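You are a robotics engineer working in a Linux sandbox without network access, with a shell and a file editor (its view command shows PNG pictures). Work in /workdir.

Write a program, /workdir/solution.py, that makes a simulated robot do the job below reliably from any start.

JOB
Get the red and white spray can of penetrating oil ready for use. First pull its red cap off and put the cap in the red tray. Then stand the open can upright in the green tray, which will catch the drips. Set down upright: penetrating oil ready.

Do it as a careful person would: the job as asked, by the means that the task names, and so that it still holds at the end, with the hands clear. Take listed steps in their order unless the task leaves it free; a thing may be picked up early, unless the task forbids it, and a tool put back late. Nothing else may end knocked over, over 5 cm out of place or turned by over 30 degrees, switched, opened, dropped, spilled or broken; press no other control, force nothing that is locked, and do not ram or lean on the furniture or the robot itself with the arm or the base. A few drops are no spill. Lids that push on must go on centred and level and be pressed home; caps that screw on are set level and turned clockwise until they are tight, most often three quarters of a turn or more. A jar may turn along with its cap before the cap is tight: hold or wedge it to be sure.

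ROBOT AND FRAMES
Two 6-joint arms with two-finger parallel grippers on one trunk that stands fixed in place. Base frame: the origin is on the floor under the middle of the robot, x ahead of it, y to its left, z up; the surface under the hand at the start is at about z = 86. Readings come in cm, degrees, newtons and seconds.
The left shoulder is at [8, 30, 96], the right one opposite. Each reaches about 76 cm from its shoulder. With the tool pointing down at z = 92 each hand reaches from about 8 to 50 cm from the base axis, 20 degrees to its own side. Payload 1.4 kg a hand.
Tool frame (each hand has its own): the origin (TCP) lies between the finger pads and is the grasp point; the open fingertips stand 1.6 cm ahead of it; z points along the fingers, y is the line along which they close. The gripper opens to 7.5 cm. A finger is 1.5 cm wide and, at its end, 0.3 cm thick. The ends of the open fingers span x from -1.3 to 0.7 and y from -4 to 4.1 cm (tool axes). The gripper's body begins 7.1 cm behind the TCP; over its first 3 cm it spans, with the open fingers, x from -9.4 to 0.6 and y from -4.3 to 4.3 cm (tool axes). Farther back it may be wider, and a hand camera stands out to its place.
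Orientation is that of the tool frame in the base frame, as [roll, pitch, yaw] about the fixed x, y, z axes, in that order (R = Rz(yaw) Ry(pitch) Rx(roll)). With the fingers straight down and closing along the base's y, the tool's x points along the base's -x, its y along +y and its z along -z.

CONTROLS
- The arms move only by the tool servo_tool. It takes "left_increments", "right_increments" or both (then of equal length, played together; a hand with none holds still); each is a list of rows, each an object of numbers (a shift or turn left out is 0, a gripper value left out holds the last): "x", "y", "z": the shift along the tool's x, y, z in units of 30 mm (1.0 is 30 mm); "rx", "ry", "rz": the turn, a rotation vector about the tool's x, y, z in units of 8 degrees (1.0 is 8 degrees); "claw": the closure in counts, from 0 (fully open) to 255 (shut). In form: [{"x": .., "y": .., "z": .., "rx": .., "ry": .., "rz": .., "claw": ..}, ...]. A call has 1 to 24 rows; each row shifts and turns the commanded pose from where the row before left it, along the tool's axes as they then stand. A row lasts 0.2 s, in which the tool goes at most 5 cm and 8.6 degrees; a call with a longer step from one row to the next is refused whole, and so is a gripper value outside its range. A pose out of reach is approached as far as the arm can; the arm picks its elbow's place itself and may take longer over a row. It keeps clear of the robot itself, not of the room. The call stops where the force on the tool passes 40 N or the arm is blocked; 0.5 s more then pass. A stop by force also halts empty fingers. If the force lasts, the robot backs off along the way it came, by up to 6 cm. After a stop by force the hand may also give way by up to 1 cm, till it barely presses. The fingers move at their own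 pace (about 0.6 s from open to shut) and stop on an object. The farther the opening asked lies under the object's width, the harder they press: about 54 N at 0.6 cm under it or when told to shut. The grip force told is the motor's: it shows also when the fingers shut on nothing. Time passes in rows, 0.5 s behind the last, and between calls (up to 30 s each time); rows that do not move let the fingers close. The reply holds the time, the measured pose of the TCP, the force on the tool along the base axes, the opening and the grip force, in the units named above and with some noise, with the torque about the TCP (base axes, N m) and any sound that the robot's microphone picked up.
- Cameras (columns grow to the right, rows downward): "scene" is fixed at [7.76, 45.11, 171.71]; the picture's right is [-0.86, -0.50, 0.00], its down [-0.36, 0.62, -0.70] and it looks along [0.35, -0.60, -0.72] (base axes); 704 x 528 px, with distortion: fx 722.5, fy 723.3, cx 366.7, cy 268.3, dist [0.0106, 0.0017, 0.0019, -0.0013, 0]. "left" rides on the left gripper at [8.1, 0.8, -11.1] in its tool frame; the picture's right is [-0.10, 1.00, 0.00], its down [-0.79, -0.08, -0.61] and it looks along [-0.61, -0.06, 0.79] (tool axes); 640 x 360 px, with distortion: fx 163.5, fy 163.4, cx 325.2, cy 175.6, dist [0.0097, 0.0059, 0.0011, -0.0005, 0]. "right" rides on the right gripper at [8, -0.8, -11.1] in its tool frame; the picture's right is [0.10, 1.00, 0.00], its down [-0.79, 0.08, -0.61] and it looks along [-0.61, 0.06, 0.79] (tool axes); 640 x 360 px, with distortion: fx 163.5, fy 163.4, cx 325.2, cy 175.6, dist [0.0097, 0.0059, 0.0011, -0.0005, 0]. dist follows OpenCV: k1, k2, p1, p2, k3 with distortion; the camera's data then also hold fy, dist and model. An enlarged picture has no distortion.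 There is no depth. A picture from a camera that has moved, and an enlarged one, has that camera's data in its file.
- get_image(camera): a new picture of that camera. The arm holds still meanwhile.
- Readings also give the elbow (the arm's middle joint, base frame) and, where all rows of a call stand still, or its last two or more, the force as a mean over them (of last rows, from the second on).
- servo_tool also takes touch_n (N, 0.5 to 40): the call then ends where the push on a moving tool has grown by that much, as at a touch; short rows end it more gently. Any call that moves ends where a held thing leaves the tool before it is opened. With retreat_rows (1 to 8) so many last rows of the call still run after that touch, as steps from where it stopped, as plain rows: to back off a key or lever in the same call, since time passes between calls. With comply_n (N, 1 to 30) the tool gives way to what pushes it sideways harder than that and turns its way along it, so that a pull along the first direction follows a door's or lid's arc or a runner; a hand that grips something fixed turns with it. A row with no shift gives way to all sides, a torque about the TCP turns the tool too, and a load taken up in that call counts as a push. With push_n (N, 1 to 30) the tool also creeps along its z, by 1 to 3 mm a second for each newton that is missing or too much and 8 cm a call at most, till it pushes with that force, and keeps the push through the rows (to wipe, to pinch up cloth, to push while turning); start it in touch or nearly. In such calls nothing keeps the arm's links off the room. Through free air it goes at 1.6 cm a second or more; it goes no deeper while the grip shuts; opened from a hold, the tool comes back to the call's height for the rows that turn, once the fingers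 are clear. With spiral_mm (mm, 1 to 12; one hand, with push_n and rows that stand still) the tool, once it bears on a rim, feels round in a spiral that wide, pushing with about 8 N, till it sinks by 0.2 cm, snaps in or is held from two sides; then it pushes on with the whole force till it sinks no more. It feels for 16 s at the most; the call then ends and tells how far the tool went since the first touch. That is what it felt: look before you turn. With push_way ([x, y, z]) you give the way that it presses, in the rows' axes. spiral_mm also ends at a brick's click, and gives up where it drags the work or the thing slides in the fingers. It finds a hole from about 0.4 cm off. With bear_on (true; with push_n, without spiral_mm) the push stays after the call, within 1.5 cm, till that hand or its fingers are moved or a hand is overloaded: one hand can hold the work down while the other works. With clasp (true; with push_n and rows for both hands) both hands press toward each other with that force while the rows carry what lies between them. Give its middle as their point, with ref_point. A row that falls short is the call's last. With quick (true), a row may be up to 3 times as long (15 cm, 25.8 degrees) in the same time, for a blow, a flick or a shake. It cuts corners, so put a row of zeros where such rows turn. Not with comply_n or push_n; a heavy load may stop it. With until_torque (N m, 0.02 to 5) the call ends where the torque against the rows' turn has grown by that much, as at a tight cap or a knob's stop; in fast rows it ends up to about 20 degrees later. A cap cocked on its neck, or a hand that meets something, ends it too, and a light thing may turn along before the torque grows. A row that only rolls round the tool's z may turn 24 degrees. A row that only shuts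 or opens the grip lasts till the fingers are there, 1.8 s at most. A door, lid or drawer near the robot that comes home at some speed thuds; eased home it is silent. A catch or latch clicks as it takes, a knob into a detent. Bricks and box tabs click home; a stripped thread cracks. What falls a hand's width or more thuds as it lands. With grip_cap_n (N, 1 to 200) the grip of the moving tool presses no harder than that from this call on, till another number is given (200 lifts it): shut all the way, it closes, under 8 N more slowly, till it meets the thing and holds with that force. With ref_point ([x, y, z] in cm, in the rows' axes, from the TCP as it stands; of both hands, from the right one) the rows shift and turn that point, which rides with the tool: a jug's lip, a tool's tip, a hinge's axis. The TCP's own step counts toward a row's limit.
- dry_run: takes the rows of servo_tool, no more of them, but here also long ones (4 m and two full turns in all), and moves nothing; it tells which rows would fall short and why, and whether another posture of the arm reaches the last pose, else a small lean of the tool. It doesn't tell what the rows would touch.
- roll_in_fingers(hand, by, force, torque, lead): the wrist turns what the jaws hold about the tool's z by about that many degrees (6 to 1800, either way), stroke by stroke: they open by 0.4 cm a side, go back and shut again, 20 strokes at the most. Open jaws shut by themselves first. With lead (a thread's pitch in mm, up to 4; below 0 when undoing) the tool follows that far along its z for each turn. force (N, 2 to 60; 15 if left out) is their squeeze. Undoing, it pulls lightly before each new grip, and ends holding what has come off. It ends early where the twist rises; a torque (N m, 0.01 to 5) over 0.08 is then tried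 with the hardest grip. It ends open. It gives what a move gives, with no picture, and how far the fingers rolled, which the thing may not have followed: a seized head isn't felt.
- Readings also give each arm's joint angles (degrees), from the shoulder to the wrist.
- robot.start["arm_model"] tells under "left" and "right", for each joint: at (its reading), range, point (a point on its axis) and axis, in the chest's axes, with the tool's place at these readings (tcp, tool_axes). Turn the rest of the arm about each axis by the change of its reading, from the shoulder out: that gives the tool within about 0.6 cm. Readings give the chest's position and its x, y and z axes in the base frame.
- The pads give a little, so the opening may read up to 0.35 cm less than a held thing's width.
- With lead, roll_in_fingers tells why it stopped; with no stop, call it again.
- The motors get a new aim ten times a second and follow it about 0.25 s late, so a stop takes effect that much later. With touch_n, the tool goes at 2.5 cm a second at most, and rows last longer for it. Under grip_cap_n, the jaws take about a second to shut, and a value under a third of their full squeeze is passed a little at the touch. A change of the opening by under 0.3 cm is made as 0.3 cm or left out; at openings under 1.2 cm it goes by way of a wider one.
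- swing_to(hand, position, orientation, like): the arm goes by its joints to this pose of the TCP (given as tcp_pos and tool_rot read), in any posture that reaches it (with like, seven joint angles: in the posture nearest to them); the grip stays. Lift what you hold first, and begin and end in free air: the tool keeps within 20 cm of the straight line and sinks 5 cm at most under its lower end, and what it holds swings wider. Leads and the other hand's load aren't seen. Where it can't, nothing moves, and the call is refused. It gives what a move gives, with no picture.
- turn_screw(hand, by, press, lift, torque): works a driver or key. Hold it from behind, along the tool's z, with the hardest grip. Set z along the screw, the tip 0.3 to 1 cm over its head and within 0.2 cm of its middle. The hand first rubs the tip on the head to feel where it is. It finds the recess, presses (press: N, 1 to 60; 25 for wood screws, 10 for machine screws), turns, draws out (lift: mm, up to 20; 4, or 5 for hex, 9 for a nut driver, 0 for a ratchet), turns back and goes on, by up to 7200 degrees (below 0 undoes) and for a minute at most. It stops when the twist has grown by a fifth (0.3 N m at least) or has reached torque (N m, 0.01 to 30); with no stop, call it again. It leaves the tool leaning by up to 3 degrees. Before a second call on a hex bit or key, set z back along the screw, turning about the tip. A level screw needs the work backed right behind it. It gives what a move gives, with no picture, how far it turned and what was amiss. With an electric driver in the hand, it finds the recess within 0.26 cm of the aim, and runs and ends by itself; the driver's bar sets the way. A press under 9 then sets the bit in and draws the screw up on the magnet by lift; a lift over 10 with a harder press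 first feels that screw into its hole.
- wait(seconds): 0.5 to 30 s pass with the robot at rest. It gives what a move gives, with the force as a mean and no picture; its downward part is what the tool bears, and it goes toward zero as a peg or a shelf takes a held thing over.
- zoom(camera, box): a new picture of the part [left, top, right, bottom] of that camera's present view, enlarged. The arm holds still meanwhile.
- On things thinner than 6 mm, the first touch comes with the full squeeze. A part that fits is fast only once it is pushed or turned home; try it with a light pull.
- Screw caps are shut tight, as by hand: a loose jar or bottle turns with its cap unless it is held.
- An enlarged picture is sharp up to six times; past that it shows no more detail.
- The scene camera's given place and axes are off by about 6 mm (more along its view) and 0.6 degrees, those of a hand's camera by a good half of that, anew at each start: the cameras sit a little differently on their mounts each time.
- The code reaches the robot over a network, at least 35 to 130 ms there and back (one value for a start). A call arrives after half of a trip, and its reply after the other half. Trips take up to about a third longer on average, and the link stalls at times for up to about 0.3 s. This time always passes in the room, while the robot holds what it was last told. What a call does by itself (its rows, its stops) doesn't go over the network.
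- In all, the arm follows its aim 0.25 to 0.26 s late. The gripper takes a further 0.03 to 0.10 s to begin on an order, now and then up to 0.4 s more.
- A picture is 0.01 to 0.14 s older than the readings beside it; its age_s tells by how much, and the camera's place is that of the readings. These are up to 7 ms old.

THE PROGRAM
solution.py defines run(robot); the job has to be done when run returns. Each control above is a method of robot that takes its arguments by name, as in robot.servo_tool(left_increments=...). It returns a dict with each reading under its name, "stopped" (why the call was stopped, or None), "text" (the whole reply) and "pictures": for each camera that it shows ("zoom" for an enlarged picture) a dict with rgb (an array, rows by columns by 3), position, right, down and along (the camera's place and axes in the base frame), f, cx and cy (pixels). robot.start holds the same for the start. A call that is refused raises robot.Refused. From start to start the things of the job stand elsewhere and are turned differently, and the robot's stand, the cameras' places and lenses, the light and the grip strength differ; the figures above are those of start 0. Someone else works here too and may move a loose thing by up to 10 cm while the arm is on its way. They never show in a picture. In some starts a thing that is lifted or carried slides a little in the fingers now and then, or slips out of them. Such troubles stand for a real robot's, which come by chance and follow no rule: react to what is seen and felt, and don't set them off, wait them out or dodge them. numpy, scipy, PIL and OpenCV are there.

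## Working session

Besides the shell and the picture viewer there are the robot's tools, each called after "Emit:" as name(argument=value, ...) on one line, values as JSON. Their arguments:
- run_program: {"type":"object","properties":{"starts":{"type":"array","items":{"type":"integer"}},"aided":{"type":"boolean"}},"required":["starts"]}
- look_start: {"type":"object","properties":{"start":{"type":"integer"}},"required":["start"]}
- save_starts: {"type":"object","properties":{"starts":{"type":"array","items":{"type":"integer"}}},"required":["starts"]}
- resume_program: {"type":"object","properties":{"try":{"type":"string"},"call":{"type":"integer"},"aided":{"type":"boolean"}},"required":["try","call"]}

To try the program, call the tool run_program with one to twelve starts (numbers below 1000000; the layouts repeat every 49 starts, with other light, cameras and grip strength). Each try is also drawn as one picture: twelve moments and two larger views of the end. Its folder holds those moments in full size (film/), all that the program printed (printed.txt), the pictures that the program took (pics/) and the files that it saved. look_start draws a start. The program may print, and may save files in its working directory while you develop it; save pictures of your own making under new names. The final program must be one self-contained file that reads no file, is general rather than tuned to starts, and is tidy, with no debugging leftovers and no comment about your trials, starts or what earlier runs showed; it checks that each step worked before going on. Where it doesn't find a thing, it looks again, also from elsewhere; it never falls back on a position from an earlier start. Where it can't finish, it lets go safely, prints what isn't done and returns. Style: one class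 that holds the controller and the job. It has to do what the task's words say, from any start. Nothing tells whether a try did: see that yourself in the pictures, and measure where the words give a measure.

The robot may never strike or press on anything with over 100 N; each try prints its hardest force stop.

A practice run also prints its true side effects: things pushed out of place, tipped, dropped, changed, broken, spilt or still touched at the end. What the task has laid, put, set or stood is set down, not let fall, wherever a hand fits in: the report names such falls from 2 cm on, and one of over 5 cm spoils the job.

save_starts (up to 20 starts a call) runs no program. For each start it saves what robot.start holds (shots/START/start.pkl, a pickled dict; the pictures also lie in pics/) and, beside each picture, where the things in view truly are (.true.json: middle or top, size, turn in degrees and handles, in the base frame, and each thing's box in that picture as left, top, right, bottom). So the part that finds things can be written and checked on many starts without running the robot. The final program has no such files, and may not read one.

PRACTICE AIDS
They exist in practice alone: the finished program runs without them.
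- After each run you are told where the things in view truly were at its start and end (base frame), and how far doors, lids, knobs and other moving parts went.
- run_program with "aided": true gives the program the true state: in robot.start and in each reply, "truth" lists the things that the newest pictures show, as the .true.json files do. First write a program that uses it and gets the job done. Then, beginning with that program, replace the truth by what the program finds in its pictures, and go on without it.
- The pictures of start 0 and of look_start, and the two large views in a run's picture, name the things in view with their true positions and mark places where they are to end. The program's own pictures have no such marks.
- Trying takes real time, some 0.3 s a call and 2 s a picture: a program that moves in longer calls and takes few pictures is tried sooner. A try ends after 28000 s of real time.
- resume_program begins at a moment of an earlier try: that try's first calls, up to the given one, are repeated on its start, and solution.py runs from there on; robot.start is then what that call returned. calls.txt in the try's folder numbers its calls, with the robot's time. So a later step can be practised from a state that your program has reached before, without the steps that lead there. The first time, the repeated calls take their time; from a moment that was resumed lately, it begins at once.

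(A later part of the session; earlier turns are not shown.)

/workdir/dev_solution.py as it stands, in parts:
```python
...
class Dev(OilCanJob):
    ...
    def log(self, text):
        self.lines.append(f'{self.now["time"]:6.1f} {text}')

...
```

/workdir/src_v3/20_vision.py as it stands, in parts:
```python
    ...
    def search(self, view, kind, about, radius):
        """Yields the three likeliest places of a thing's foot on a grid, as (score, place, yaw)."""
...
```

View /workdir/v/m1.png

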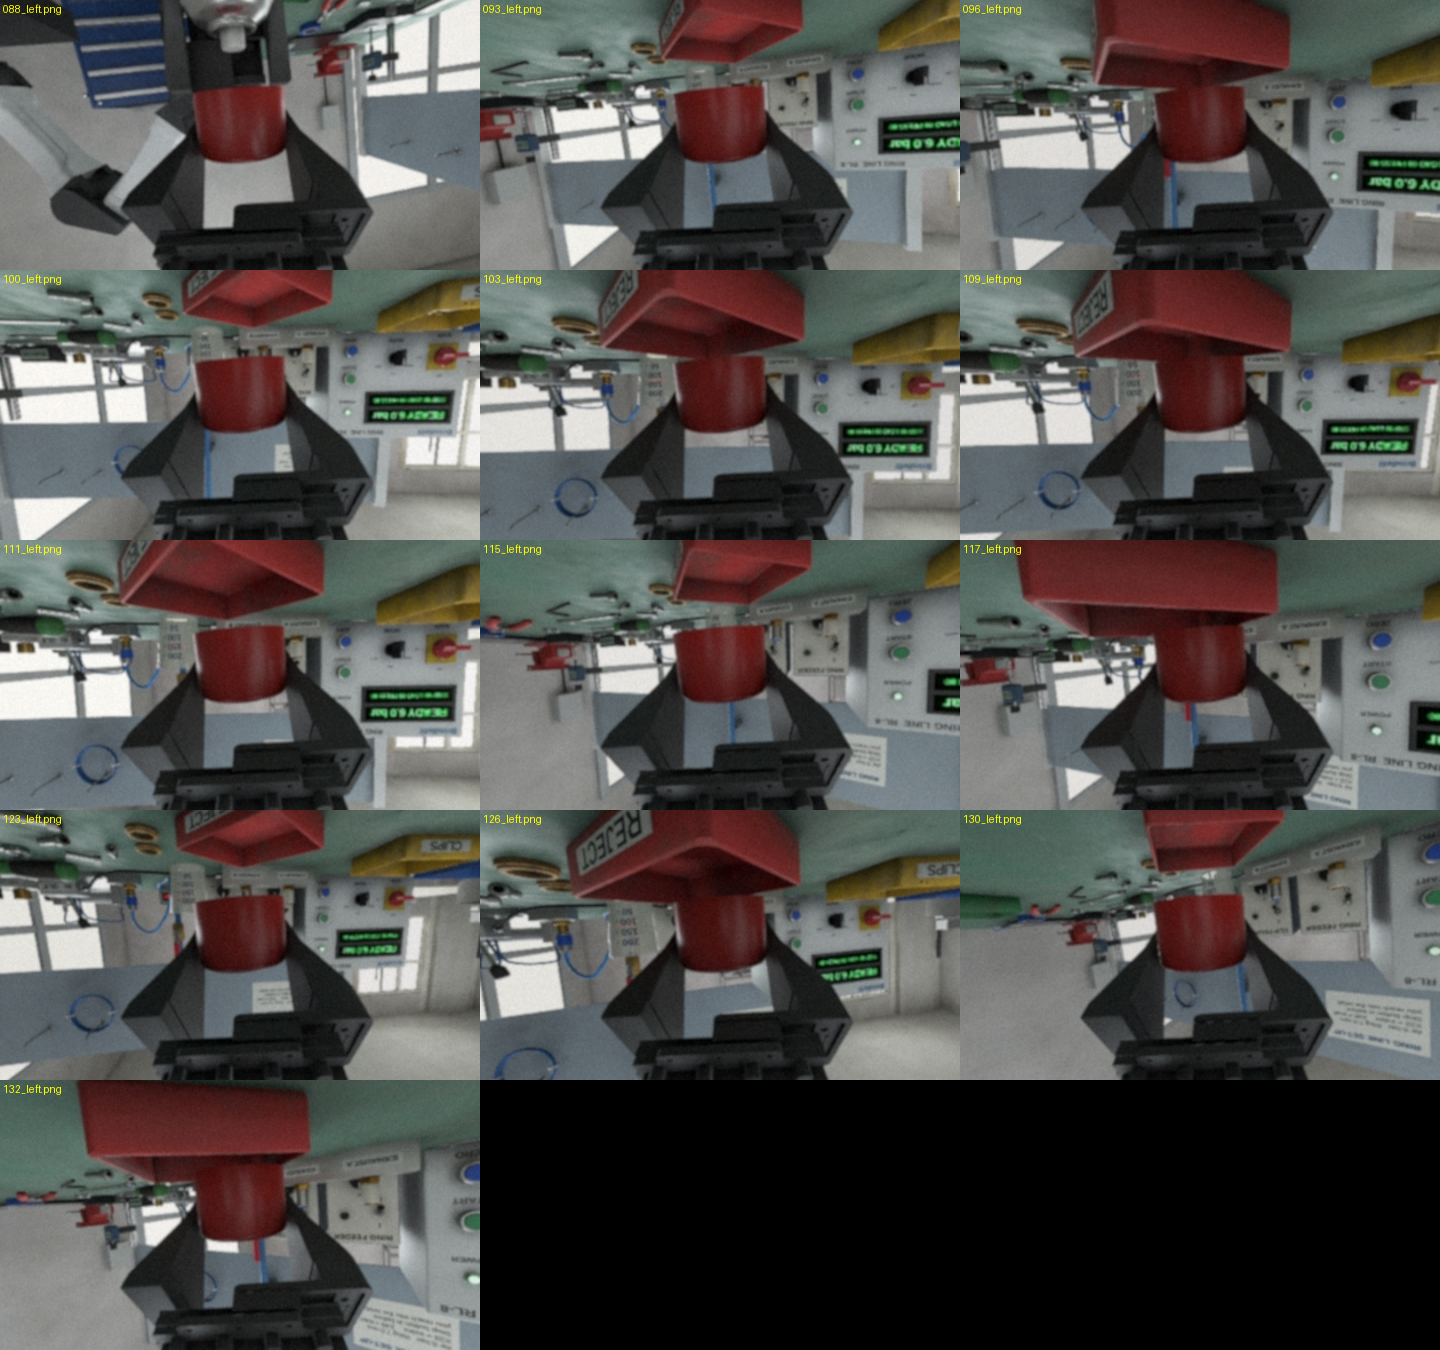

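```bash
cd /workdir && ./build.sh && cat build.sh sm.py
```

```text
1173 solution.py
#!/bin/bash
cd /workdir
if [ "$1" = final ]; then cat src/[0-8]*.py | grep -v '# DEBUG' > solution.py; else cat src/[0-9]*.py > solution.py; fi
python -c "import solution" && wc -l solution.py
# sm.py RUNPREFIX : one-line summaries
import sys,glob,re,pickle,numpy as np
for d in sorted(glob.glob(f'runs/{sys.argv[1]}_*'),key=lambda d:int(d.split('start')[1])):
    try: L=open(d+'/log.txt').read().split('\n')
    except: print(d,'no log'); continue
    g=lambda p:[m.group(1) for l in L for m in [re.search(p,l)] if m]
    print(d[5:], 't',L[-2][:6].strip(),'steps',g(r'pulled in (\d+)'),'sd',g(r'set down error (.*)'),'tip',g('tipped (.*)'),'fill',g(r'filled (.*)'),'fin',g(r'survey.*(\[.*)')[-1:], 'reach',len(g('(out of reach)')),'over',len(g('(travel over)')),g('SETBACK (.*)') or '')
```

Emit:
run_program(starts=[18411], aided=true)

```text
start 18411: the program ran to its end; ended at 348 s after 257 calls; force stops 0; side effects: none; picture: runs/039_start18411/film.png
truly, at the start (base frame, cm): penetrating oil can middle [48.1, -2.8, 94.1], turned -100.0 degrees; reject tray top [72.1, 22.4, 86.4], turned -43.0 degrees; good tray top [62.1, -21.1, 86.4], turned -11.0 degrees; green pass tray middle [62.1, -21.1, 87.5], turned -11.0 degrees; lid middle [48.1, -2.8, 101.3], turned -100.0 degrees; red reject tray middle [72.1, 22.4, 87.5], turned -43.0 degrees; pliers middle [75.3, -33.2, 86.8], turned -80.0 degrees; hex key middle [76.0, -10.0, 86.2], turned -82.0 degrees; insulating tape middle [77.0, -46.0, 86.9], turned -90.0 degrees; scorched ring middle [76.0, 11.0, 86.3], turned -90.0 degrees; socket screw middle [73.5, 2.9, 86.5], turned -102.0 degrees; yellow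 clip tray middle [80.0, 47.0, 87.5], turned -90.0 degrees; spanner middle [82.0, -14.0, 86.4], turned -94.0 degrees
truly, at the end (base frame, cm): penetrating oil can middle [63.0, -21.1, 94.5], turned -82.0 degrees; reject tray top [67.7, 22.3, 86.4], turned -46.0 degrees; good tray top [62.6, -21.0, 86.4], turned -11.0 degrees; green pass tray middle [62.6, -21.0, 87.5], turned -11.0 degrees; lid middle [65.4, 22.8, 88.7], turned -44.0 degrees
truly, parts that move: clip feeder switch turns from -22 (shut) to 22 (open) degrees: -22 at the start, -22 to -22 on the way, -22 at the end; throttle knob turns from -90 (shut) to 90 (open) degrees: 90 at the start, 90 to 90 on the way, 90 at the end; gauge plunger slides from 0 (shut) to 40 (open) mm: -0 at the start, -0 to -0 on the way, -0 at the end
Setback: the cap does not get into the red tray.
Setback: the cap is not seen in the red tray.
The cap was left in the red tray, but cannot be made out there.
The cap was left in the red tray, but cannot be made out there.
Penetrating oil ready.
```

```bash
cd /workdir; ls runs | tail -3; awk '$1>=88 && $1<=165' runs/039_start18411/log.txt | cut -c1-260
```

```text
038_start19443
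038_start19789
039_start18411
  88.7 c71 l [ 48.62  -2.86 106.82] h-81 p29 r0 e[ 0.05 -0.02  0.08] L[-0.16  0.16 -0.19] F[-5.  2. -2.] gap 6.5 g34  
  90.5 c72 l [ 48.61  -2.88 106.83] h-81 p29 r0 L[-0.15  0.18 -0.2 ] F[-4.  1. -2.] gap 6.5 g19  
  92.6 c73 r [48.37 -2.67 94.48] h91 p8 r-0 L[ 0.04 -0.03 -0.29] F[-2. -1.  1.] gap 6.54 g59  
  92.6   #23 left cap [ 48.61  -2.94 103.82] up [-0.2 -1.1] seen 0.91 score None err [ 0.61  0.26 -0.88] tilt 3
  92.6 grip left: red 0.99 moved [-0.09 -0.02 -0.11]
  95.1 c75 l [ 47.25   7.94 105.93] h-81 p30 r0 e[ 0.4  -0.08 -0.81] L[-0.55  0.26  0.61] F[ 2. -2.  1.] gap 6.5 g19  
  95.1   #24 scene red [72.69 22.13 86.  ] up [ 0. -0.] seen 1.00 score 1.0 err [ 0.59 -0.27  0.  ]
  95.1   #24 scene green [ 62.92 -21.51  86.  ] up [-0. -0.] seen 0.62 score 0.78 err [ 0.82 -0.41 -0.  ]
  95.1   #24 scene open can [49.45 -3.33 85.87] up [-0.  0.] seen 0.03 score 0.07 err [ 1.05 -0.43 -0.23] tilt 2
  95.1 put left -0.34 at -10.0
  99.4 c77 l [67.23 22.82 95.22] h-11 p34 r0 e[-0.64 -0.16  0.53] L[0.09 0.42 0.08] F[-6. -0. -1.] gap 6.5 g19  
  99.4   #25 left cap [67.25 22.83 92.26] up [ 5.6 -0.3] seen 1.00 score None err [ 0.75  0.33 -1.14] tilt 2
  99.4 grip left: red 1.00 moved [ 0.11  0.   -0.05]
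  99.4   #25 left red [73.11 22.91 84.16] up [2.7 2.7] seen 0.78 score 1.0 err [ 1.01  0.51 -1.84]
 101.8 c79 l [73.46 23.34 92.4 ] h-9 p34 r-3 e[0.23 0.29 0.36] L[-0.14  0.14 -0.28] F[-10.   1.  -2.] gap 6.5 g18  
 101.8   #26 left cap [73.55 23.16 89.41] up [6.4 2.2] seen 0.87 score None err [ 0.35 -0.64 -0.69] tilt 4
 101.8 grip left: red 1.00 moved [ 0.19 -0.02 -0.09]
 101.8   #26 left red [73.35 22.64 84.94] up [2.3 3.1] seen 0.53 score None err [ 1.25  0.24 -1.06]
 103.5 c81 l [73.56 22.9  91.56] h-9 p34 r-3 e[0.09 0.12 0.36] L[-0.22  0.02 -0.64] F[-17.   1.  -1.] gap 6.5 g19  
 104.9 c82 l [74.21 22.9  91.39] h-10 p32 r-3 e[0.74 0.12 1.03] L[-0.96 -0.11 -1.67] F[ 5. -0.  2.] gap 6.5 g18  
 106.4 c83 l [74.37 22.95 91.21] h-10 p31 r-2 e[0.9  0.17 1.02] L[-1.86 -0.28 -2.69] F[-1.  2.  1.] gap 6.5 g19  
 108.1 c84 l [74.59 22.87 91.42] h-10 p31 r-2 L[-0.22  0.08 -0.21] F[-3.  2. -0.] gap 6.5 g18  
 108.1 set down error [1.3  0.09 2.69]
 108.1 tipped 0.16 0.12 0.09 0.00 0.00
 109.9 c86 l [73.47 22.7  93.5 ] h-10 p34 r-3 e[-0.   -0.08  0.07] L[-0.22  0.16 -0.28] F[-16.   1.  -3.] gap 6.5 g18  
 109.9   #28 left cap [73.55 22.48 90.57] up [6.2 2.3] seen 0.94 score None err [ 0.05 -1.12 -0.43] tilt 4
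 109.9 grip left: red 1.00 moved [ 0.21 -0.06 -0.03]
 109.9 SETBACK again
 114.0 c88 l [ 47.48   8.26 104.85] h-80 p31 r-0 e[ 0.23  0.32 -1.08] L[-0.45 -0.16  0.8 ] F[-1.  0. -2.] gap 6.5 g19  
 114.0   #29 scene red [73.28 22.13 86.  ] up [ 0. -0.] seen 1.00 score 1.0 err [ 0.58 -0.27  0.  ]
 114.0   #29 scene green [ 62.92 -21.47  86.  ] up [-0. -0.] seen 0.64 score 0.81 err [ 0.82 -0.37 -0.  ]
 114.0   #29 scene open can [40.85 -4.6  85.86] up [-0.  0.] seen 0.21 score 0.23 err [-7.55 -1.8  -0.24] tilt 2
 114.0 put left -0.59 at -0.0
 118.7 c90 l [68.01 21.74 95.71] h-1 p33 r-2 e[-0.36 -0.55  1.03] L[-0.09  0.38 -0.23] F[-2. -0.  0.] gap 6.5 g18  
 118.7   #30 left cap [68.05 21.57 92.72] up [5.1 2.9] seen 0.91 score None err [ 0.75  0.27 -1.18] tilt 4
 118.7 grip left: red 0.97 moved [ 0.07 -0.04 -0.08]
 118.7   #30 left red [73.03 23.15 84.46] up [4.7 2.8] seen 0.84 score 0.93 err [ 0.33  0.75 -1.54]
 121.2 c92 l [73.29 23.43 92.41] h1 p37 r-3 e[0.04 0.14 0.08] L[-0.12  0.25 -0.31] F[-10.   1.  -2.] gap 6.5 g19  
 121.2   #31 left cap [73.27 23.26 89.44] up [9.4 3.3] seen 0.68 score None err [-0.13 -1.24 -0.26] tilt 6
 121.2 grip left: red 0.97 moved [ 0.2  -0.02 -0.08]
 121.2   #31 left red [73.1  23.08 84.69] up [4.7 2.9] seen 0.01 score None err [ 0.4   0.68 -1.31]
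 121.2 SETBACK again
 125.7 c94 l [ 47.55   8.18 104.52] h-80 p31 r-1 e[ 0.3   0.24 -1.41] L[-0.42  0.01  1.1 ] F[-0.  0. -2.] gap 6.5 g18  
 125.7   #32 scene red [73.27 22.09 86.  ] up [ 0. -0.] seen 1.00 score 1.0 err [ 0.57 -0.31  0.  ]
 125.7   #32 scene green [ 62.92 -21.49  86.  ] up [-0. -0.] seen 0.66 score 0.84 err [ 0.82 -0.39 -0.  ]
 125.7   #32 scene open can [40.92 -4.2  85.86] up [-0.  0.] seen 0.22 score 0.25 err [-7.48 -1.4  -0.24] tilt 2
 125.7 put left -0.60 at -20.0
 129.6 c96 l [68.48 23.46 95.95] h-21 p35 r-2 e[-0.35 -0.39  1.27] L[-0.08  0.4  -0.17] F[-7. -0. -2.] gap 6.5 g18  
 129.6   #33 left cap [68.37 23.39 92.97] up [7.  0.2] seen 1.00 score None err [ 0.57  0.19 -1.03] tilt 2
 129.6 grip left: red 1.00 moved [ 0.08  0.01 -0.08]
 129.6   #33 left red [73.98 22.49 84.2 ] up [3.1 1.4] seen 0.84 score 0.99 err [ 1.28  0.09 -1.8 ]
 132.2 c98 l [74.11 22.31 92.42] h-20 p34 r-2 e[-0.02 -0.25  0.34] L[-0.06  0.65 -0.52] F[-2.  0.  1.] gap 6.5 g19  
 132.2   #34 left cap [74.13 22.17 89.41] up [7.  0.4] seen 0.75 score None err [-0.67 -1.73  0.01] tilt 2
 132.2 grip left: red 1.00 moved [ 0.17 -0.03 -0.11]
 132.2   #34 left red [74.01 22.51 84.27] up [3.1 1.3] seen 0.01 score None err [ 1.31  0.11 -1.73]
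 132.2 SETBACK again
 135.9 c100 l [ 47.73   8.63 104.43] h-79 p32 r-1 e[ 0.48  0.69 -1.5 ] L[-0.54 -0.04  0.98] F[ 2. -0. -1.] gap 6.5 g18  
 137.1 c101 l [ 47.16   7.93 105.91] h-81 p30 r-0 e[-0.09 -0.01 -0.02] L[-0.45 -0.03  1.  ] F[-5.  0. -4.] gap 6.5 g18  
 137.1   #35 scene red [73.12 22.01 86.  ] up [ 0. -0.] seen 1.00 score 0.99 err [ 0.62 -0.29  0.  ]
 137.1   #35 scene green [ 62.92 -21.45  86.  ] up [-0. -0.] seen 0.64 score 0.78 err [ 0.82 -0.35 -0.  ]
 137.1   #35 scene open can [48.98 -3.27 85.86] up [-0. -0.] seen 0.00 score -0.01 err [ 0.58 -0.47 -0.24] tilt 1
 137.1 put left -0.73 at 10.0
 142.3 c103 l [67.98 21.05 95.9 ] h9 p33 r-2 e[-0.31 -0.23  1.22] L[-0.14  0.2  -0.21] F[-6.  2. -1.] gap 6.5 g18  
 142.3   #36 left cap [68.01 20.92 92.84] up [4.1 3.9] seen 0.85 score None err [ 0.81  0.12 -1.36] tilt 4
 142.3 grip left: red 0.92 moved [ 0.06 -0.03 -0.16]
 142.3   #36 left red [73.21 22.7  84.29] up [ 3.4 -0.6] seen 0.96 score 1.0 err [ 0.71  0.4  -1.71]
 144.8 c105 l [73.4  22.46 92.23] h10 p35 r1 e[ 0.03 -0.21  0.06] L[-0.17  0.41 -0.27] F[-1.  1.  1.] gap 6.5 g19  
 144.8   #37 left cap [73.18 22.38 89.11] up [6.9 1. ] seen 0.54 score None err [-0.62 -1.32 -0.29] tilt 1
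 144.8 grip left: red 0.91 moved [-0.08 -0.08 -0.22]
 144.8   #37 left red [73.25 22.71 84.36] up [ 3.4 -0.6] seen 0.01 score None err [ 0.75  0.41 -1.64]
 144.8 SETBACK again
 149.6 c107 l [ 47.5    8.42 104.89] h-80 p31 r0 e[ 0.25  0.48 -1.04] L[-0.42 -0.07  0.77] F[-3.  0. -2.] gap 6.5 g18  
 149.6   #38 scene red [73.1  22.02 86.  ] up [ 0. -0.] seen 1.00 score 1.0 err [ 0.6  -0.28  0.  ]
 149.6   #38 scene green [ 62.92 -21.5   86.  ] up [-0. -0.] seen 0.66 score 0.84 err [ 0.82 -0.4  -0.  ]
 149.6   #38 scene open can [48.94 -3.21 85.88] up [0. 0.] seen 0.00 score -0.01 err [ 0.54 -0.41 -0.22] tilt 1
 149.6 put left -0.73 at -30.0
 153.1 c109 l [68.32 23.87 95.51] h-32 p35 r2 e[-0.55 -0.52  0.83] L[ 0.13  0.45 -0.06] F[-7. -1. -0.] gap 6.5 g18  
 153.1   #39 left cap [68.38 23.88 92.48] up [ 2.6 -3.1] seen 0.97 score None err [ 0.68  0.18 -1.12] tilt 3
 153.1 grip left: red 1.00 moved [ 0.17 -0.04 -0.13]
 153.1   #39 left red [72.88 22.21 84.63] up [ 3.4 -0.8] seen 0.93 score 1.0 err [ 0.38 -0.09 -1.37]
 155.2 c111 l [72.97 22.25 93.08] h-30 p34 r-0 e[-0.07  0.07  0.57] L[ 0.2   0.37 -0.62] F[-5.  1.  1.] gap 6.5 g18  ['left hand out of reach, approached as far as the arm can: row 5 (row 5: the arm is stretched; short by 0.4 cm and 0.0 degrees)']
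 155.2   #40 left cap [73.   22.29 90.  ] up [ 4.9 -3. ] seen 0.78 score None err [-0.8  -1.51 -0.2 ] tilt 2
 155.2 grip left: red 1.00 moved [ 0.12  0.06 -0.18]
 155.2   #40 left red [72.93 22.22 84.8 ] up [ 3.2 -0.8] seen 0.18 score None err [ 0.43 -0.08 -1.2 ]
 156.9 c113 l [73.04 22.45 91.88] h-29 p35 r-1 e[-0.05  0.27  0.  ] L[-0.25  0.29 -0.31] F[-4.  0.  2.] gap 6.5 g18  
 158.3 c114 l [73.36 22.38 91.8 ] h-29 p35 r-0 e[0.27 0.2  1.12] L[-0.52  0.09 -1.43] F[-2.  0.  3.] gap 6.5 g18  
 159.8 c115 l [74.02 22.05 91.82] h-30 p33 r1 e[ 0.93 -0.13  1.22] L[-1.45  0.23 -2.65] F[-4.  0.  2.] gap 6.5 g18  
 161.5 c116 l [74.54 21.92 91.92] h-30 p31 r1 L[-0.52  0.13 -0.1 ] F[ 6. -0. -0.] gap 6.5 g18  
 161.5 set down error [ 1.68 -0.27  3.26]
 161.5 tipped 0.07 0.05 0.04 0.00 0.00
 162.8 c118 l [73.84 22.   91.93] h-30 p33 r0 e[ 0.75 -0.18 -1.42] L[-1.27  0.31  1.32] F[ 2.  0. -0.] gap 6.5 g18  ['left hand out of reach, approached as far as the arm can: row 2 (row 2: the arm is stretched; short by 0.9 cm and 2.0 degrees)']
 163.7 c119 l [73.8  22.09 91.85] h-30 p33 r0 e[ 0.71 -0.09 -1.5 ] L[-0.89  0.21  1.75] F[-2. -0. -0.] gap 6.5 g18  ['left hand out of reach, approached as far as the arm can: row 1 (row 1: the arm is stretched; short by 0.4 cm and 1.0 degrees)']
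 164.7 c120 l [73.18 22.02 92.51] h-30 p34 r-0 e[ 0.09 -0.16 -0.84] L[-0.23  0.19  1.17] F[-4. -0.  1.] gap 6.5 g18  ['left hand out of reach, approached as far as the arm can: row 1 (row 1: the arm is stretched; short by 0.4 cm and 1.0 degrees)']
 164.7   #42 left cap [73.2  22.06 89.64] up [ 5.9 -3.7] seen 0.75 score None err [-0.8  -1.94 -0.06] tilt 2
 164.7 grip left: red 1.00 moved [0.1  0.07 0.03]
 164.7 SETBACK again
```

```bash
cd /workdir && awk '$1>=164 && $1<=300' runs/039_start18411/log.txt | grep -v 'stage\|scene green\|scene open' | cut -c1-230
```

```text
 164.7 c120 l [73.18 22.02 92.51] h-30 p34 r-0 e[ 0.09 -0.16 -0.84] L[-0.23  0.19  1.17] F[-4. -0.  1.] gap 6.5 g18  ['left hand out of reach, approached as far as the arm can: row 1 (row 1: the arm is stretched; short by 0.4 cm a
 164.7   #42 left cap [73.2  22.06 89.64] up [ 5.9 -3.7] seen 0.75 score None err [-0.8  -1.94 -0.06] tilt 2
 164.7 grip left: red 1.00 moved [0.1  0.07 0.03]
 164.7 SETBACK again
 168.2 c122 l [ 47.7    8.02 105.46] h-80 p30 r-1 e[ 0.45  0.08 -0.47] L[0.03 0.02 0.13] F[-1.  0. -2.] gap 6.5 g18  
 168.2 SETBACK the cap does not get into the red tray
 169.4 c123 l [ 47.75   7.97 105.72] h-80 p30 r-1 e[ 0.08 -0.05  0.26] L[-0.05  0.07 -0.13] F[ 3. -0.  1.] gap 6.5 g18  
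 171.1 c124 l [ 50.21  12.83 106.19] h-80 p30 r0 e[-0.46 -0.19  0.73] L[ 0.41  0.26 -0.86] F[-1. -0.  0.] gap 6.5 g18  
 172.4 c125 l [ 50.66  13.02 105.58] h-80 p30 r-1 e[-0.01 -0.    0.12] L[ 0.42  0.26 -0.97] F[-3. -1. -2.] gap 6.5 g18  
 176.4 c126 l [50.61 13.07 90.04] h-80 p30 r-0 e[-0.06  0.05  0.29] L[ 0.49  0.21 -1.26] F[-3. -0.  1.] gap 6.5 g18  
 177.9 c127 l [50.62 13.05 88.7 ] h-80 p30 r-1 e[-0.05  0.03 -0.14] L[ 0.54  0.18 -1.12] F[-4. -1.  1.] gap 6.5 g17  
 179.4 c128 l [50.89 12.91 88.59] h-80 p30 r-0 e[ 0.22 -0.11  1.09] L[ 0.32  0.29 -2.21] F[-3.  1.  5.] gap 6.5 g19  
 180.8 c129 l [50.29 12.74 88.62] h-80 p30 r-2 L[ 0.6   0.17 -0.03] F[ 3.  1. -1.] gap 6.5 g18  
 182.1 c130 l [50.23 12.74 88.6 ] h-80 p30 r-2 F[ 2.  1. -2.] gap 7.49 g0  
 183.6 c131 l [49.9  13.05 90.71] h-80 p30 r-3 e[-0.24 -0.18 -0.09] F[-0. -1. -2.] gap 7.49 g0  
 185.4 c132 l [49.7  16.36 91.84] h-80 p30 r-2 e[0.07 0.17 0.04] F[ 2. -0. -1.] gap 7.49 g0  
 186.9 c133 l [48.48 22.65 95.45] h-80 p30 r1 e[-0.03  0.06  0.35] F[-1. -1. -1.] gap 7.49 g0  
 191.2 c134 l [ 26.16  32.05 103.82] h-0 p44 r-0 e[ 0.16  0.05 -0.18] F[ 1. -1. -0.] gap 7.49 g0  
 192.7 c135 r [49.12 -2.07 94.29] h93 p9 r1 e[-0.44  0.09  1.02] L[ 0.42 -0.18 -1.3 ] F[-7. -2.  3.] gap 6.54 g59  
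 193.9 c136 r [49.08 -2.05 94.39] h93 p9 r1 L[ 0.04 -0.02 -0.1 ] F[-3. -1.  0.] gap 6.54 g58  
 196.2 c137 r [49.16 -2.14 94.43] h93 p9 r1 F[-0. -0. -0.] gap 7.5 g0  
 197.7 c138 r [49.17 -2.32 95.16] h93 p10 r3 e[-0.01  0.32 -1.47] F[ 0.  1. -3.] gap 7.5 g0  
 198.9 c139 r [49.27 -2.65 96.88] h93 p9 r1 e[ 0.09 -0.01  0.25] F[ 1.  0. -1.] gap 7.5 g0  
 200.7 c140 r [49.36 -5.64 97.59] h92 p9 r1 e[ 0.03 -0.   -0.04] F[-1.  1. -1.] gap 7.5 g0  
 202.5 c141 r [ 49.61 -11.97 102.03] h93 p24 r-1 e[-0.02  0.16  1.1 ] F[ 7. -2.  3.] gap 7.5 g0  
 207.4 c142 r [ 26.06 -32.08 103.91] h0 p45 r-0 e[ 0.06 -0.08 -0.09] F[ 1.  1. -1.] gap 7.5 g0  
 207.4   #43 scene red [74.16 22.16 86.  ] up [ 0. -0.] seen 0.99 score 0.95 err 
 207.4   #43 scene cap [50.29 12.45 86.  ] up [-0.  0.] seen 1.00 score 1.0 err [ 0.49 -0.35 -0.  ]
 207.4 survey capped False stowed False stood False [-13.13  18.92   0.  ]
 207.4 fetch cap pitch 42.0 heading -50.0 score 0.78
 211.1 c144 l [ 45.11  19.08 102.25] h-49 p45 r-1 e[-0.22  0.3   0.21] F[-5.  0. -2.] gap 7.49 g0  
 211.1   #44 left cap [49.13 12.16 84.67] up [ 3.3 -0.1] seen 0.95 score 1.0 err [-0.67 -0.64 -1.33]
 213.9 c146 l [46.6  15.82 94.95] h-51 p44 r-2 e[ 0.15 -0.2   0.55] F[0. 1. 2.] gap 7.49 g0  
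 213.9   #45 left cap [49.73 12.31 84.63] up [3.1 0.3] seen 0.85 score None err [-0.07 -0.49 -1.37]
 216.0 c148 l [47.91 14.72 90.15] h-50 p44 r-3 e[-0.14  0.   -0.17] F[-1.  1.  2.] gap 7.49 g0  
 216.0   #46 left cap [50.02 12.34 84.79] up [3.2 0.3] seen 0.74 score None err [ 0.22 -0.46 -1.21]
 217.5 c150 l [48.72 13.92 88.66] h-50 p44 r-3 e[-0.29  0.08 -0.3 ] F[-6.  1.  1.] gap 7.49 g0  
 217.5   #47 left cap [50.21 12.26 84.77] up [ 3.4 -0.2] seen 0.90 score None err [ 0.41 -0.54 -1.23]
 218.9 c152 l [49.84 12.95 88.27] h-50 p44 r-2 e[ 0.12 -0.14  0.07] F[-4.  1.  0.] gap 7.49 g0  
 218.9   #48 left cap [50.18 12.43 84.88] up [3.3 0.2] seen 0.92 score None err [ 0.38 -0.37 -1.12]
 220.4 c154 l [50.14 12.83 87.8 ] h-50 p44 r-3 e[0.11 0.   0.  ] F[-5.  1.  0.] gap 7.49 g0  
 220.4   #49 left cap [50.13 12.59 84.98] up [3.3 0.1] seen 0.94 score None err [ 0.33 -0.21 -1.02]
 223.3 c156 l [50.16 12.83 87.8 ] h-50 p44 r-3 F[-2.  1.  0.] gap 5.98 g15  
 225.1 c157 l [50.16 12.82 92.69] h-50 p45 r-3 e[ 0.   -0.01 -1.11] L[-0.02  0.01  1.11] F[-1. -0. -2.] gap 5.98 g15  
 225.1   #50 left cap [50.   12.44 89.88] up [ 4.7 -0.8] seen 0.78 score None err [ 0.2  -0.36 -0.92] tilt 1
 225.1 grip left: red 0.98 moved [ 0.06 -0.21  0.01]
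 225.1   #51 scene red [74.16 22.16 86.  ] up [ 0. -0.] seen 0.99 score 1.0 err [ 0.56 -0.24  0.  ]
 225.1 put left -1.13 at -10.0
 228.4 c160 l [68.89 22.97 95.73] h-11 p41 r-2 e[-0.11 -0.23  1.3 ] L[ 0.09  0.24 -0.19] F[-9.  1. -3.] gap 5.98 g15  
 228.4   #52 left cap [69.4  22.73 92.89] up [0.2 2. ] seen 0.84 score None err [ 0.8  -0.47 -0.81] tilt 4
 228.4 grip left: red 0.98 moved [ 0.23 -0.03 -0.02]
 228.4   #52 left red [75.45 22.34 84.11] up [2.5 3. ] seen 0.78 score 0.94 err [ 1.85 -0.06 -1.89]
 230.3 c162 l [71.31 22.68 94.15] h-10 p41 r-2 e[-3.91  0.13  2.41] L[ 3.99  0.11 -2.6 ] F[-4.  0. -0.] gap 5.98 g15  ['left hand out of reach, approached as far as the arm can: row 4 (row 4: the arm is stretched; short by 1.8 cm 
 231.2 c163 l [71.4  22.71 94.2 ] h-10 p41 r-2 e[-3.82  0.16  2.46] L[ 3.92  0.21 -2.61] F[-3. -0.  0.] gap 5.98 g15  ['left hand out of reach, approached as far as the arm can: row 1 (row 1: the arm is stretched; short by 0.6 cm 
 232.0 c164 l [71.53 22.84 94.04] h-10 p41 r-2 e[-3.69  0.29  2.3 ] L[ 3.7   0.05 -2.5 ] F[-3. -0.  1.] gap 5.98 g15  ['left hand out of reach, approached as far as the arm can: row 1 (row 1: the arm is stretched; short by 0.5 cm 
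 232.0   #53 left cap [72.17 22.56 91.27] up [0.2 2.7] seen 0.73 score None err [-0.13 -1.64 -0.23] tilt 4
 232.0 grip left: red 0.99 moved [ 0.35 -0.04  0.04]
 232.0   #53 left red [75.62 21.78 84.34] up [2.9 2.5] seen 0.33 score None err [ 2.02 -0.62 -1.66]
 233.3 c166 l [71.76 23.52 93.6 ] h-10 p41 r-2 e[-3.63  1.53  0.76] L[ 3.51 -1.31 -0.8 ] F[-1.  1. -0.] gap 5.98 g15  ['left hand out of reach, approached as far as the arm can: row 2 (row 2: the arm is stretched; short by 0.6 cm 
 234.4 c167 l [71.76 23.04 93.88] h-10 p40 r-2 e[-3.63  1.05  1.48] L[ 3.53 -1.57 -1.15] F[-1. -0.  0.] gap 5.98 g16  ['left hand out of reach, approached as far as the arm can: row 2 (row 2: the arm is stretched; short by 0.7 cm 
 235.5 c168 l [71.93 23.06 93.89] h-10 p40 r-2 e[-3.46  1.07  1.21] L[ 3.6  -1.21 -1.24] F[-1.  0.  1.] gap 5.98 g15  ['left hand out of reach, approached as far as the arm can: row 2 (row 2: the arm is stretched; short by 0.6 cm 
 236.6 c169 l [71.98 23.02 93.64] h-10 p40 r-2 e[-3.41  1.03  0.95] L[ 3.61 -1.25 -1.07] F[-3. -0.  2.] gap 5.98 g15  ['left hand out of reach, approached as far as the arm can: row 2 (row 2: the arm is stretched; short by 0.4 cm 
 237.6 c170 l [71.92 22.98 93.39] h-10 p40 r-2 e[-3.47  0.99  0.95] L[ 3.85 -1.24 -0.9 ] F[-1.  1.  1.] gap 5.98 g15  ['left hand out of reach, approached as far as the arm can: row 2 (row 2: the arm is stretched; short by 0.7 cm 
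 238.7 c171 l [71.91 22.93 93.22] h-10 p41 r-3 e[-3.48  0.94  1.03] L[ 4.14 -1.22 -0.81] F[-0.  0.  0.] gap 5.98 g15  ['left hand out of reach, approached as far as the arm can: row 2 (row 2: the arm is stretched; short by 0.7 cm 
 239.7 c172 l [71.91 22.91 93.22] h-10 p41 r-3 e[-3.48  0.92  1.2 ] L[ 4.37 -1.21 -0.88] F[-0.  1. -0.] gap 5.98 g14  ['left hand out of reach, approached as far as the arm can: row 2 (row 2: the arm is stretched; short by 0.7 cm 
 240.8 c173 l [71.75 22.88 91.87] h-10 p42 r-3 e[-3.64  0.89 -0.15] L[ 4.76 -1.22  0.39] F[-0. -1. -2.] gap 5.98 g15  ['left hand out of reach, approached as far as the arm can: row 2 (row 2: the arm is stretched; short by 0.6 cm 
 241.9 c174 l [71.8  22.87 91.89] h-10 p42 r-3 e[-3.59  0.88  1.22] L[ 5.09 -1.24  0.29] F[-0.  1. -0.] gap 5.98 g14  ['left hand out of reach, approached as far as the arm can: row 2 (row 2: the arm is stretched; short by 0.6 cm 
 242.9 c175 l [72.09 22.83 92.59] h-10 p41 r-3 e[-3.3   0.84  1.9 ] L[ 4.99 -1.25 -0.49] F[-2.  0.  1.] gap 5.98 g15  ['left hand out of reach, approached as far as the arm can: row 2 (row 2: the arm is stretched; short by 0.7 cm 
 244.0 c176 l [72.09 22.83 92.6 ] h-10 p41 r-3 e[-3.3   0.84  1.21] L[ 4.93 -1.27 -0.57] F[-1.  0.  0.] gap 5.98 g15  ['left hand out of reach, approached as far as the arm can: row 2 (row 2: the arm is stretched; short by 0.6 cm 
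 245.1 c177 l [72.1  22.76 92.5 ] h-10 p41 r-3 e[-3.29  0.77  1.1 ] L[ 5.13 -1.25 -0.55] F[0. 1. 1.] gap 5.98 g16  ['left hand out of reach, approached as far as the arm can: row 2 (row 2: the arm is stretched; short by 0.4 cm and
 246.2 c178 l [72.26 22.68 92.38] h-10 p40 r-3 e[-3.13  0.69  1.08] L[ 5.17 -1.16 -0.51] F[-1.  1.  2.] gap 5.98 g15  ['left hand out of reach, approached as far as the arm can: row 2 (row 2: the arm is stretched; short by 0.5 cm 
 247.3 c179 l [72.17 22.69 91.04] h-10 p42 r-3 e[-3.22  0.7  -0.14] L[ 5.37 -1.15  0.74] F[ 1.  1. -1.] gap 5.98 g15  ['left hand out of reach, approached as far as the arm can: row 2 (row 2: the arm is stretched; short by 0.5 cm 
 248.3 c180 l [72.17 22.63 90.42] h-10 p42 r-3 e[-3.22  0.64  0.58] L[ 5.71 -1.15  1.26] F[ 1.  1. -2.] gap 5.98 g14  ['left hand out of reach, approached as far as the arm can: row 2 (row 2: the arm is stretched; short by 0.5 cm 
 249.4 c181 l [72.3  22.58 90.81] h-10 p41 r-3 e[-3.09  0.59  1.59] L[ 5.84 -1.1   0.77] F[-2.  1.  1.] gap 5.98 g14  ['left hand out of reach, approached as far as the arm can: row 2 (row 2: the arm is stretched; short by 0.7 cm 
 250.5 c182 l [72.52 22.54 91.48] h-10 p40 r-3 e[-2.87  0.55  1.87] L[ 5.74 -1.06  0.01] F[-1. -0.  1.] gap 5.98 g15  ['left hand out of reach, approached as far as the arm can: row 2 (row 2: the arm is stretched; short by 0.7 cm 
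 251.6 c183 l [72.56 22.54 91.42] h-10 p40 r-3 e[-2.83  0.55  1.14] L[ 5.73 -1.06 -0.03] F[-2.  0.  0.] gap 5.98 g15  ['left hand out of reach, approached as far as the arm can: row 2 (row 2: the arm is stretched; short by 0.7 cm 
 252.6 c184 l [72.25 22.45 90.01] h-10 p42 r-3 e[-3.14  0.46 -0.21] L[ 6.23 -1.02  1.29] F[ 1. -0. -2.] gap 5.98 g15  ['left hand out of reach, approached as far as the arm can: row 2 (row 2: the arm is stretched; short by 0.5 cm 
 253.7 c185 l [72.23 22.18 89.82] h-10 p42 r-3 e[-3.16  0.19  1.01] L[ 6.79 -0.7   1.38] F[ 0. -0. -1.] gap 5.98 g15  ['left hand out of reach, approached as far as the arm can: row 2 (row 2: the arm is stretched; short by 0.7 cm 
 255.6 c186 l [69.24 22.6  88.28] h-10 p39 r-3 L[ 2.99 -0.42  1.54] F[8. 0. 1.] gap 5.98 g14  
 255.6 set down error [-6.01  0.6   0.31]
 255.6 tipped 0.92 0.00 0.00 0.05 0.05
 257.6 c188 l [67.1  22.79 88.19] h-10 p33 r-3 F[ 9. -1.  2.] gap 5.98 g14  
 259.0 c189 l [67.11 22.81 88.24] h-10 p33 r-3 F[6. 0. 1.] gap 7.46 g0  
 260.5 c190 l [65.85 22.96 88.41] h-10 p36 r-3 e[-0.77  0.06 -2.03] F[ 4.  0. -0.] gap 7.49 g0  
 262.0 c191 l [65.91 22.93 89.32] h-10 p35 r-3 e[-0.71  0.03 -1.12] F[-1.  0. -3.] gap 7.49 g0  
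 263.2 c192 l [66.51 22.88 90.39] h-10 p33 r-3 e[-0.11 -0.02 -0.05] F[ 1.  0. -3.] gap 7.49 g0  
 264.9 c193 l [64.01 23.34 92.04] h-10 p32 r-3 e[ 0.34 -0.09  0.6 ] F[ 5. -0. -1.] gap 7.49 g0  
 266.4 c194 l [57.44 24.37 95.11] h-11 p32 r-0 e[ 0.17 -0.21  0.37] F[ 7. -0.  0.] gap 7.49 g0  
 269.7 c195 l [ 25.92  32.06 104.11] h1 p45 r1 e[-0.08  0.06  0.11] F[ 0. -4. -5.] gap 7.49 g0  
 269.7   #55 scene red [68.33 22.05 86.  ] up [ 0. -0.] seen 1.00 score 0.96 err 
 269.7 filled 0.09
 269.7 SETBACK the cap is not seen in the red tray
 269.7   #56 scene red [68.33 22.05 86.  ] up [ 0. -0.] seen 1.00 score 0.97 err 
 269.7 filled 0.09
 269.7   #56 scene cap [49.93 -2.87 86.  ] up [-0. -0.] seen 0.42 score 0.49 err [-15.47 -25.67  -0.4 ]
 273.5 c198 r [ 29.06 -24.13 106.74] h34 p50 r-0 e[ 0.06 -0.13 -0.26] F[-1. -1. -3.] gap 7.5 g0  
 275.9 c200 r [ 25.87 -31.82 104.23] h1 p45 r0 e[-0.13  0.18  0.23] F[1. 1. 1.] gap 7.5 g0  
 275.9   #57 right lying cap [57.24  4.06 78.76] up [ 1.8 -0.5] seen 0.62 score 0.71 err [ -8.16 -18.74  -7.64]
 278.8 c201 l [ 28.81  24.14 106.96] h-35 p50 r0 e[-0.19  0.14 -0.04] F[-2.  1. -2.] gap 7.49 g0  
 281.4 c203 l [ 26.06  31.7  104.23] h-1 p45 r-0 e[ 0.06 -0.3   0.23] F[ 2. -1.  2.] gap 7.49 g0  
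 281.4   #58 left lying cap [51.49 25.41 90.16] up [3.2 2.4] seen 0.44 score 0.88 err [-13.91   2.61   3.76]
 281.4 filled 0.09
 281.4 survey capped False stowed True stood False [-13.15  18.92   0.  ]
 284.6 c204 r [ 37.77 -13.47 100.22] h39 p20 r1 e[ 0.18 -0.24  0.04] F[-1. -1.  1.] gap 7.5 g0  
 284.6   #59 scene red [68.33 22.05 86.  ] up [ 0. -0.] seen 1.00 score 1.0 err 
 284.6   #60 right open can [50.02 -1.64 86.01] up [ 1.4 -0.7] seen 0.68 score 0.98 err [0.92 0.66 0.01]
 287.9 c207 r [44.15 -6.64 96.89] h41 p15 r1 e[-0.4  -0.04 -0.3 ] F[-2. -3.  0.] gap 7.5 g0  
 287.9   #61 right open can [49.47 -1.48 86.27] up [ 1.4 -1.6] seen 0.57 score None err [0.37 0.82 0.27]
 289.6 c209 r [46.4  -4.65 95.28] h40 p10 r2 e[ 0.15 -0.04  0.21] F[-3. -3.  2.] gap 7.5 g0  
 289.6   #62 right open can [49.41 -1.33 86.36] up [ 1.4 -1.9] seen 0.52 score None err [0.31 0.97 0.36]
 291.1 c211 r [47.58 -3.35 94.62] h40 p9 r2 e[ 0.04 -0.   -0.03] F[-2. -2.  2.] gap 7.5 g0  
 291.1   #63 right open can [49.41 -1.31 86.41] up [ 1.3 -2. ] seen 0.47 score None err [0.31 0.99 0.41]
 292.5 c213 r [48.57 -2.38 95.13] h40 p8 r2 e[0.04 0.12 0.43] F[-3. -3.  2.] gap 7.5 g0  
 292.5   #64 right open can [49.31 -1.25 86.38] up [ 1.3 -2.1] seen 0.50 score None err [0.21 1.05 0.38]
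 294.0 c215 r [49.19 -1.91 94.62] h40 p9 r3 e[ 0.07 -0.03 -0.05] F[-2. -2.  0.] gap 7.5 g0  
 294.0   #65 right open can [49.32 -1.24 86.4 ] up [ 1.3 -2.1] seen 0.48 score None err [0.22 1.06 0.4 ]
 296.3 c217 r [49.19 -1.89 94.63] h40 p9 r3 F[-2. -2.  1.] gap 6.53 g59  
 296.3   #66 scene red [68.33 22.05 86.  ] up [ 0. -0.] seen 1.00 score 1.0 err [ 0.63 -0.25 -0.  ]
 296.3 put right 0.40 at 40.0
 296.3 carry 23.0 low 0.43 clutter 0.00
 298.0 c219 r [49.67 -1.47 95.1 ] h39 p17 r3 e[-0.18 -0.13 -1.84] L[0.18 0.11 1.83] F[ 0. -0. -4.] gap 6.53 g59  
 299.2 c220 r [49.52 -1.67 95.23] h39 p18 r3 e[-0.33 -0.33 -1.71] L[0.51 0.44 3.55] F[ 4.  2. -7.] gap 6.53 g59  
```

```bash
cd /workdir && cat > t_jump.py <<'E'
# change of the true error of the held cap between the two looks before the red tray
import glob,re,numpy as np
rows=[]
for d in sorted(glob.glob('runs/0[1-9]*')):
    try: L=open(d+'/log.txt').read().split('\n')
    except: continue
    for i,l in enumerate(L):
        if 'put left' in l:
            e=[];p=[]
            for m in L[i+1:i+16]:
                if 'set down' in m or 'SETBACK' in m: break
                k=re.search(r'left cap \[(.*?)\].*err \[(.*?)\]',m)
                if k: p.append(np.array(k[1].split(),float)); e.append(np.array(k[2].split(),float))
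            if len(e)>=2: print(d[5:],l[7:],p[-1],e[0],(e[-1]-e[0]).round(1))
E
python t_jump.py | tail -60
```

```text
017_start11 put left 0.35 at -70.0 [55.7  21.22 89.53] [ 0.36 -0.26 -0.45] [-0.2 -0.   0.1]
017_start12 put left 0.39 at -65.0 [55.   25.69 91.6 ] [ 0.42 -0.06  0.68] [ 0.1 -0.2  0.3]
017_start2 put left 0.34 at -60.0 [47.23 31.82 91.81] [0.33 0.13 0.92] [-0.4  0.1 -0. ]
017_start3 put left 0.37 at -70.0 [57.2  19.4  89.85] [ 0.25 -0.31 -0.37] [-0.  -0.5  0.1]
017_start33 put left 0.36 at -70.0 [50.01 22.01 91.23] [-0.22 -0.06  0.38] [-0.2 -0.2  0. ]
017_start5 put left 0.35 at -65.0 [57.73 20.69 90.07] [-0.25 -0.12 -0.33] [-0.  -0.3 -0.2]
017_start9 put left 0.35 at -65.0 [51.86 29.79 90.29] [0.28 0.14 0.17] [-0.2 -0.4  0. ]
018_start14 put left 0.36 at -70.0 [52.68 20.61 90.03] [ 0.3  -0.29  0.05] [ 0.1 -0.2 -0.2]
019_start13 put left 0.36 at -60.0 [56.65 29.5  90.64] [ 0.24  0.15 -0.05] [ 0.1 -0.4 -0. ]
019_start15 put left 0.37 at -70.0 [57.18 19.92 90.58] [-0.04 -0.04  0.28] [ 0.1 -0.3  0.1]
019_start16 put left 0.40 at -85.0 [37.47 12.47 89.94] [-0.23  0.13 -0.01] [ 0.  -0.3  0. ]
019_start17 put left 0.35 at -70.0 [54.97 19.39 90.61] [ 0.1  -0.07 -0.33] [ 0.1 -0.3 -0.1]
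019_start17 put left 0.40 at -40.0 [58.77 20.63 94.92] [ 0.54  0.21 -0.53] [ 0.1 -0.3 -0.2]
019_start19 put left 0.34 at -60.0 [52.59 29.69 89.79] [ 0.37 -0.18  0.04] [ 0.  -0.3 -0. ]
019_start20 put left 0.39 at -80.0 [54.26 13.2  91.28] [ 0.   -0.06  0.3 ] [-0.1 -0.1  0.1]
019_start21 put left 0.29 at -30.0 [66.94 19.22 88.14] [ 0.59 -0.32 -1.14] [0.2 0.1 0.1]
019_start23 put left 0.40 at -80.0 [50.26 14.49 89.62] [ 0.36 -0.16 -0.94] [ 0.  -0.  -0.1]
019_start24 put left 0.38 at -80.0 [48.69 17.52 91.54] [0.28 0.1  0.02] [-0.1 -0.2 -0.2]
019_start25 put left 0.34 at -65.0 [54.72 25.81 90.72] [0.41 0.25 0.67] [-0.2 -0.4  0.1]
019_start26 put left 0.39 at -95.0 [44.37  4.7  90.14] [-0.09 -0.06  0.17] [-0.2 -0.   0.1]
019_start27 put left 0.38 at -75.0 [52.16 14.78 91.41] [ 0.25 -0.07  0.73] [-0.3 -0.4 -0. ]
020_start17 put left 0.35 at -70.0 [53.94 22.23 90.79] [ 0.08 -0.1  -0.37] [ 0.1 -0.4 -0. ]
021_start0 put left 0.39 at -90.0 [46.27  9.5  91.5 ] [ 0.43 -0.1  -0.22] [-0.1 -0.3 -0.1]
021_start1 put left 0.34 at -55.0 [54.48 33.53 90.77] [ 0.43  0.05 -0.17] [-0.1 -0.4 -0.1]
021_start10 put left 0.36 at -75.0 [45.32 19.94 91.3 ] [ 0.16 -0.12  0.35] [-0.  -0.3  0.1]
021_start18 put left 0.34 at -60.0 [59.82 18.69 90.13] [ 0.5  -0.24 -0.28] [-0.1 -0.1  0. ]
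021_start28 put left 0.38 at -75.0 [46.05 21.08 90.59] [-0.32  0.09  0.27] [ 0.1 -0.5  0.2]
021_start29 put left 0.34 at -65.0 [41.4  24.35 90.65] [ 0.21 -0.01 -0.48] [ 0.2 -0.1  0. ]
021_start30 put left 0.38 at -75.0 [55.66 15.42 91.41] [ 0.26 -0.17  0.55] [ 0.  -0.2  0.3]
021_start31 put left 0.37 at -65.0 [55.92 25.14 89.79] [ 0.28 -0.45 -0.66] [ 0.  -0.3 -0. ]
021_start4 put left 0.35 at -65.0 [54.28 26.23 90.65] [ 0.12 -0.23 -0.18] [-0.  -0.2 -0.1]
021_start6 put left 0.33 at -65.0 [43.4  25.79 90.98] [ 0.24 -0.37  0.04] [-0.2 -0.2 -0.1]
021_start7 put left 0.38 at -80.0 [50.47 12.33 90.85] [-0.24  0.08 -0.07] [ 0.  -0.4 -0.1]
021_start8 put left 0.36 at -85.0 [44.83 10.1  92.02] [0.14 0.09 0.67] [-0.1 -0.4  0.1]
023_start0 put left 0.40 at -35.0 [47.    8.5  90.56] [ 1.1  -0.56 -0.06] [ 0.4 -0.1  0. ]
023_start31 put left 0.36 at -45.0 [55.39 25.63 89.6 ] [ 1.02 -0.9  -0.96] [ 0.1 -0.3 -0. ]
023_start38 put left 0.40 at -40.0 [59.82 22.25 91.91] [ 1.   -0.44  1.33] [ 0.  -0.6  0.2]
024_start0 put left 0.33 at -70.0 [46.44  9.36 91.02] [ 0.4  -0.28 -0.19] [0.1 0.  0. ]
024_start0 put left 0.27 at -50.0 [46.74  9.07 91.25] [ 0.47 -0.22 -0.11] [ 0.2  0.2 -0. ]
024_start10 put left 0.31 at -55.0 [37.78 22.9  93.06] [0.13 0.19 0.44] [-0.  -0.5  0.2]
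024_start10 put left 0.37 at -75.0 [45.42 19.78 90.9 ] [-0.01 -0.02  0.25] [ 0.  -0.5  0.2]
024_start10 put left 0.25 at -35.0 [46.12 19.76 91.54] [ 0.06 -0.02  0.95] [ 0.1 -0.3 -0. ]
024_start28 put left 0.33 at -60.0 [46.17 21.42 90.34] [-0.13 -0.1   1.23] [ 0.2 -0.6 -0.7]
025_start31 put left 0.37 at -65.0 [56.17 25.13 90.2 ] [ 0.35 -0.44 -0.62] [ 0.  -0.3 -0.2]
025_start31 put left 0.37 at -35.0 [55.48 25.12 89.86] [ 1.06 -1.03 -1.05] [ 0.1  0.2 -0.1]
025_start4 put left 0.35 at -65.0 [53.38 26.39 89.96] [ 0.07 -0.17 -0.13] [ 0.  -0.  -0.1]
025_start4 put left 0.39 at -40.0 [53.8  25.54 90.99] [ 0.55 -0.73 -0.37] [ 0.1  0.1 -0. ]
025_start7 put left 0.38 at -80.0 [50.06 12.48 90.68] [-0.17  0.07 -0.12] [-0.1 -0.3  0. ]
025_start7 put left 0.36 at -30.0 [50.6  12.62 90.33] [ 1.16 -0.77 -0.59] [ 0.  -0.2  0. ]
026_start1 put left 0.40 at 10.0 [54.39 33.68 91.  ] [ 1.14  0.2  -0.05] [-0. -0. -0.]
030_start41 put left 0.40 at -40.0 [50.91 29.76 89.88] [ 0.75 -0.82 -0.8 ] [-0.  -0.2 -0.1]
036_start11525 put left 0.36 at -75.0 [45.25 20.15 90.94] [ 0.08 -0.07  0.27] [-0.  -0.4  0.2]
036_start32 put left 0.30 at -55.0 [56.9  35.43 91.51] [0.15 0.49 0.82] [-0.  -0.4  0.2]
036_start41 put left 0.33 at -60.0 [51.08 29.76 90.14] [ 0.43 -0.67 -0.26] [-0.1 -0.2 -0.1]
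039_start18411 put left -0.34 at -10.0 [73.55 23.16 89.41] [ 0.75  0.33 -1.14] [-0.4 -1.   0.4]
039_start18411 put left -0.59 at -0.0 [73.27 23.26 89.44] [ 0.75  0.27 -1.18] [-0.9 -1.5  0.9]
039_start18411 put left -0.60 at -20.0 [74.13 22.17 89.41] [ 0.57  0.19 -1.03] [-1.2 -1.9  1. ]
039_start18411 put left -0.73 at 10.0 [73.18 22.38 89.11] [ 0.81  0.12 -1.36] [-1.4 -1.4  1.1]
039_start18411 put left -0.73 at -30.0 [73.   22.29 90.  ] [ 0.68  0.18 -1.12] [-1.5 -1.7  0.9]
039_start18411 put left -1.13 at -10.0 [72.17 22.56 91.27] [ 0.8  -0.47 -0.81] [-0.9 -1.2  0.6]
```

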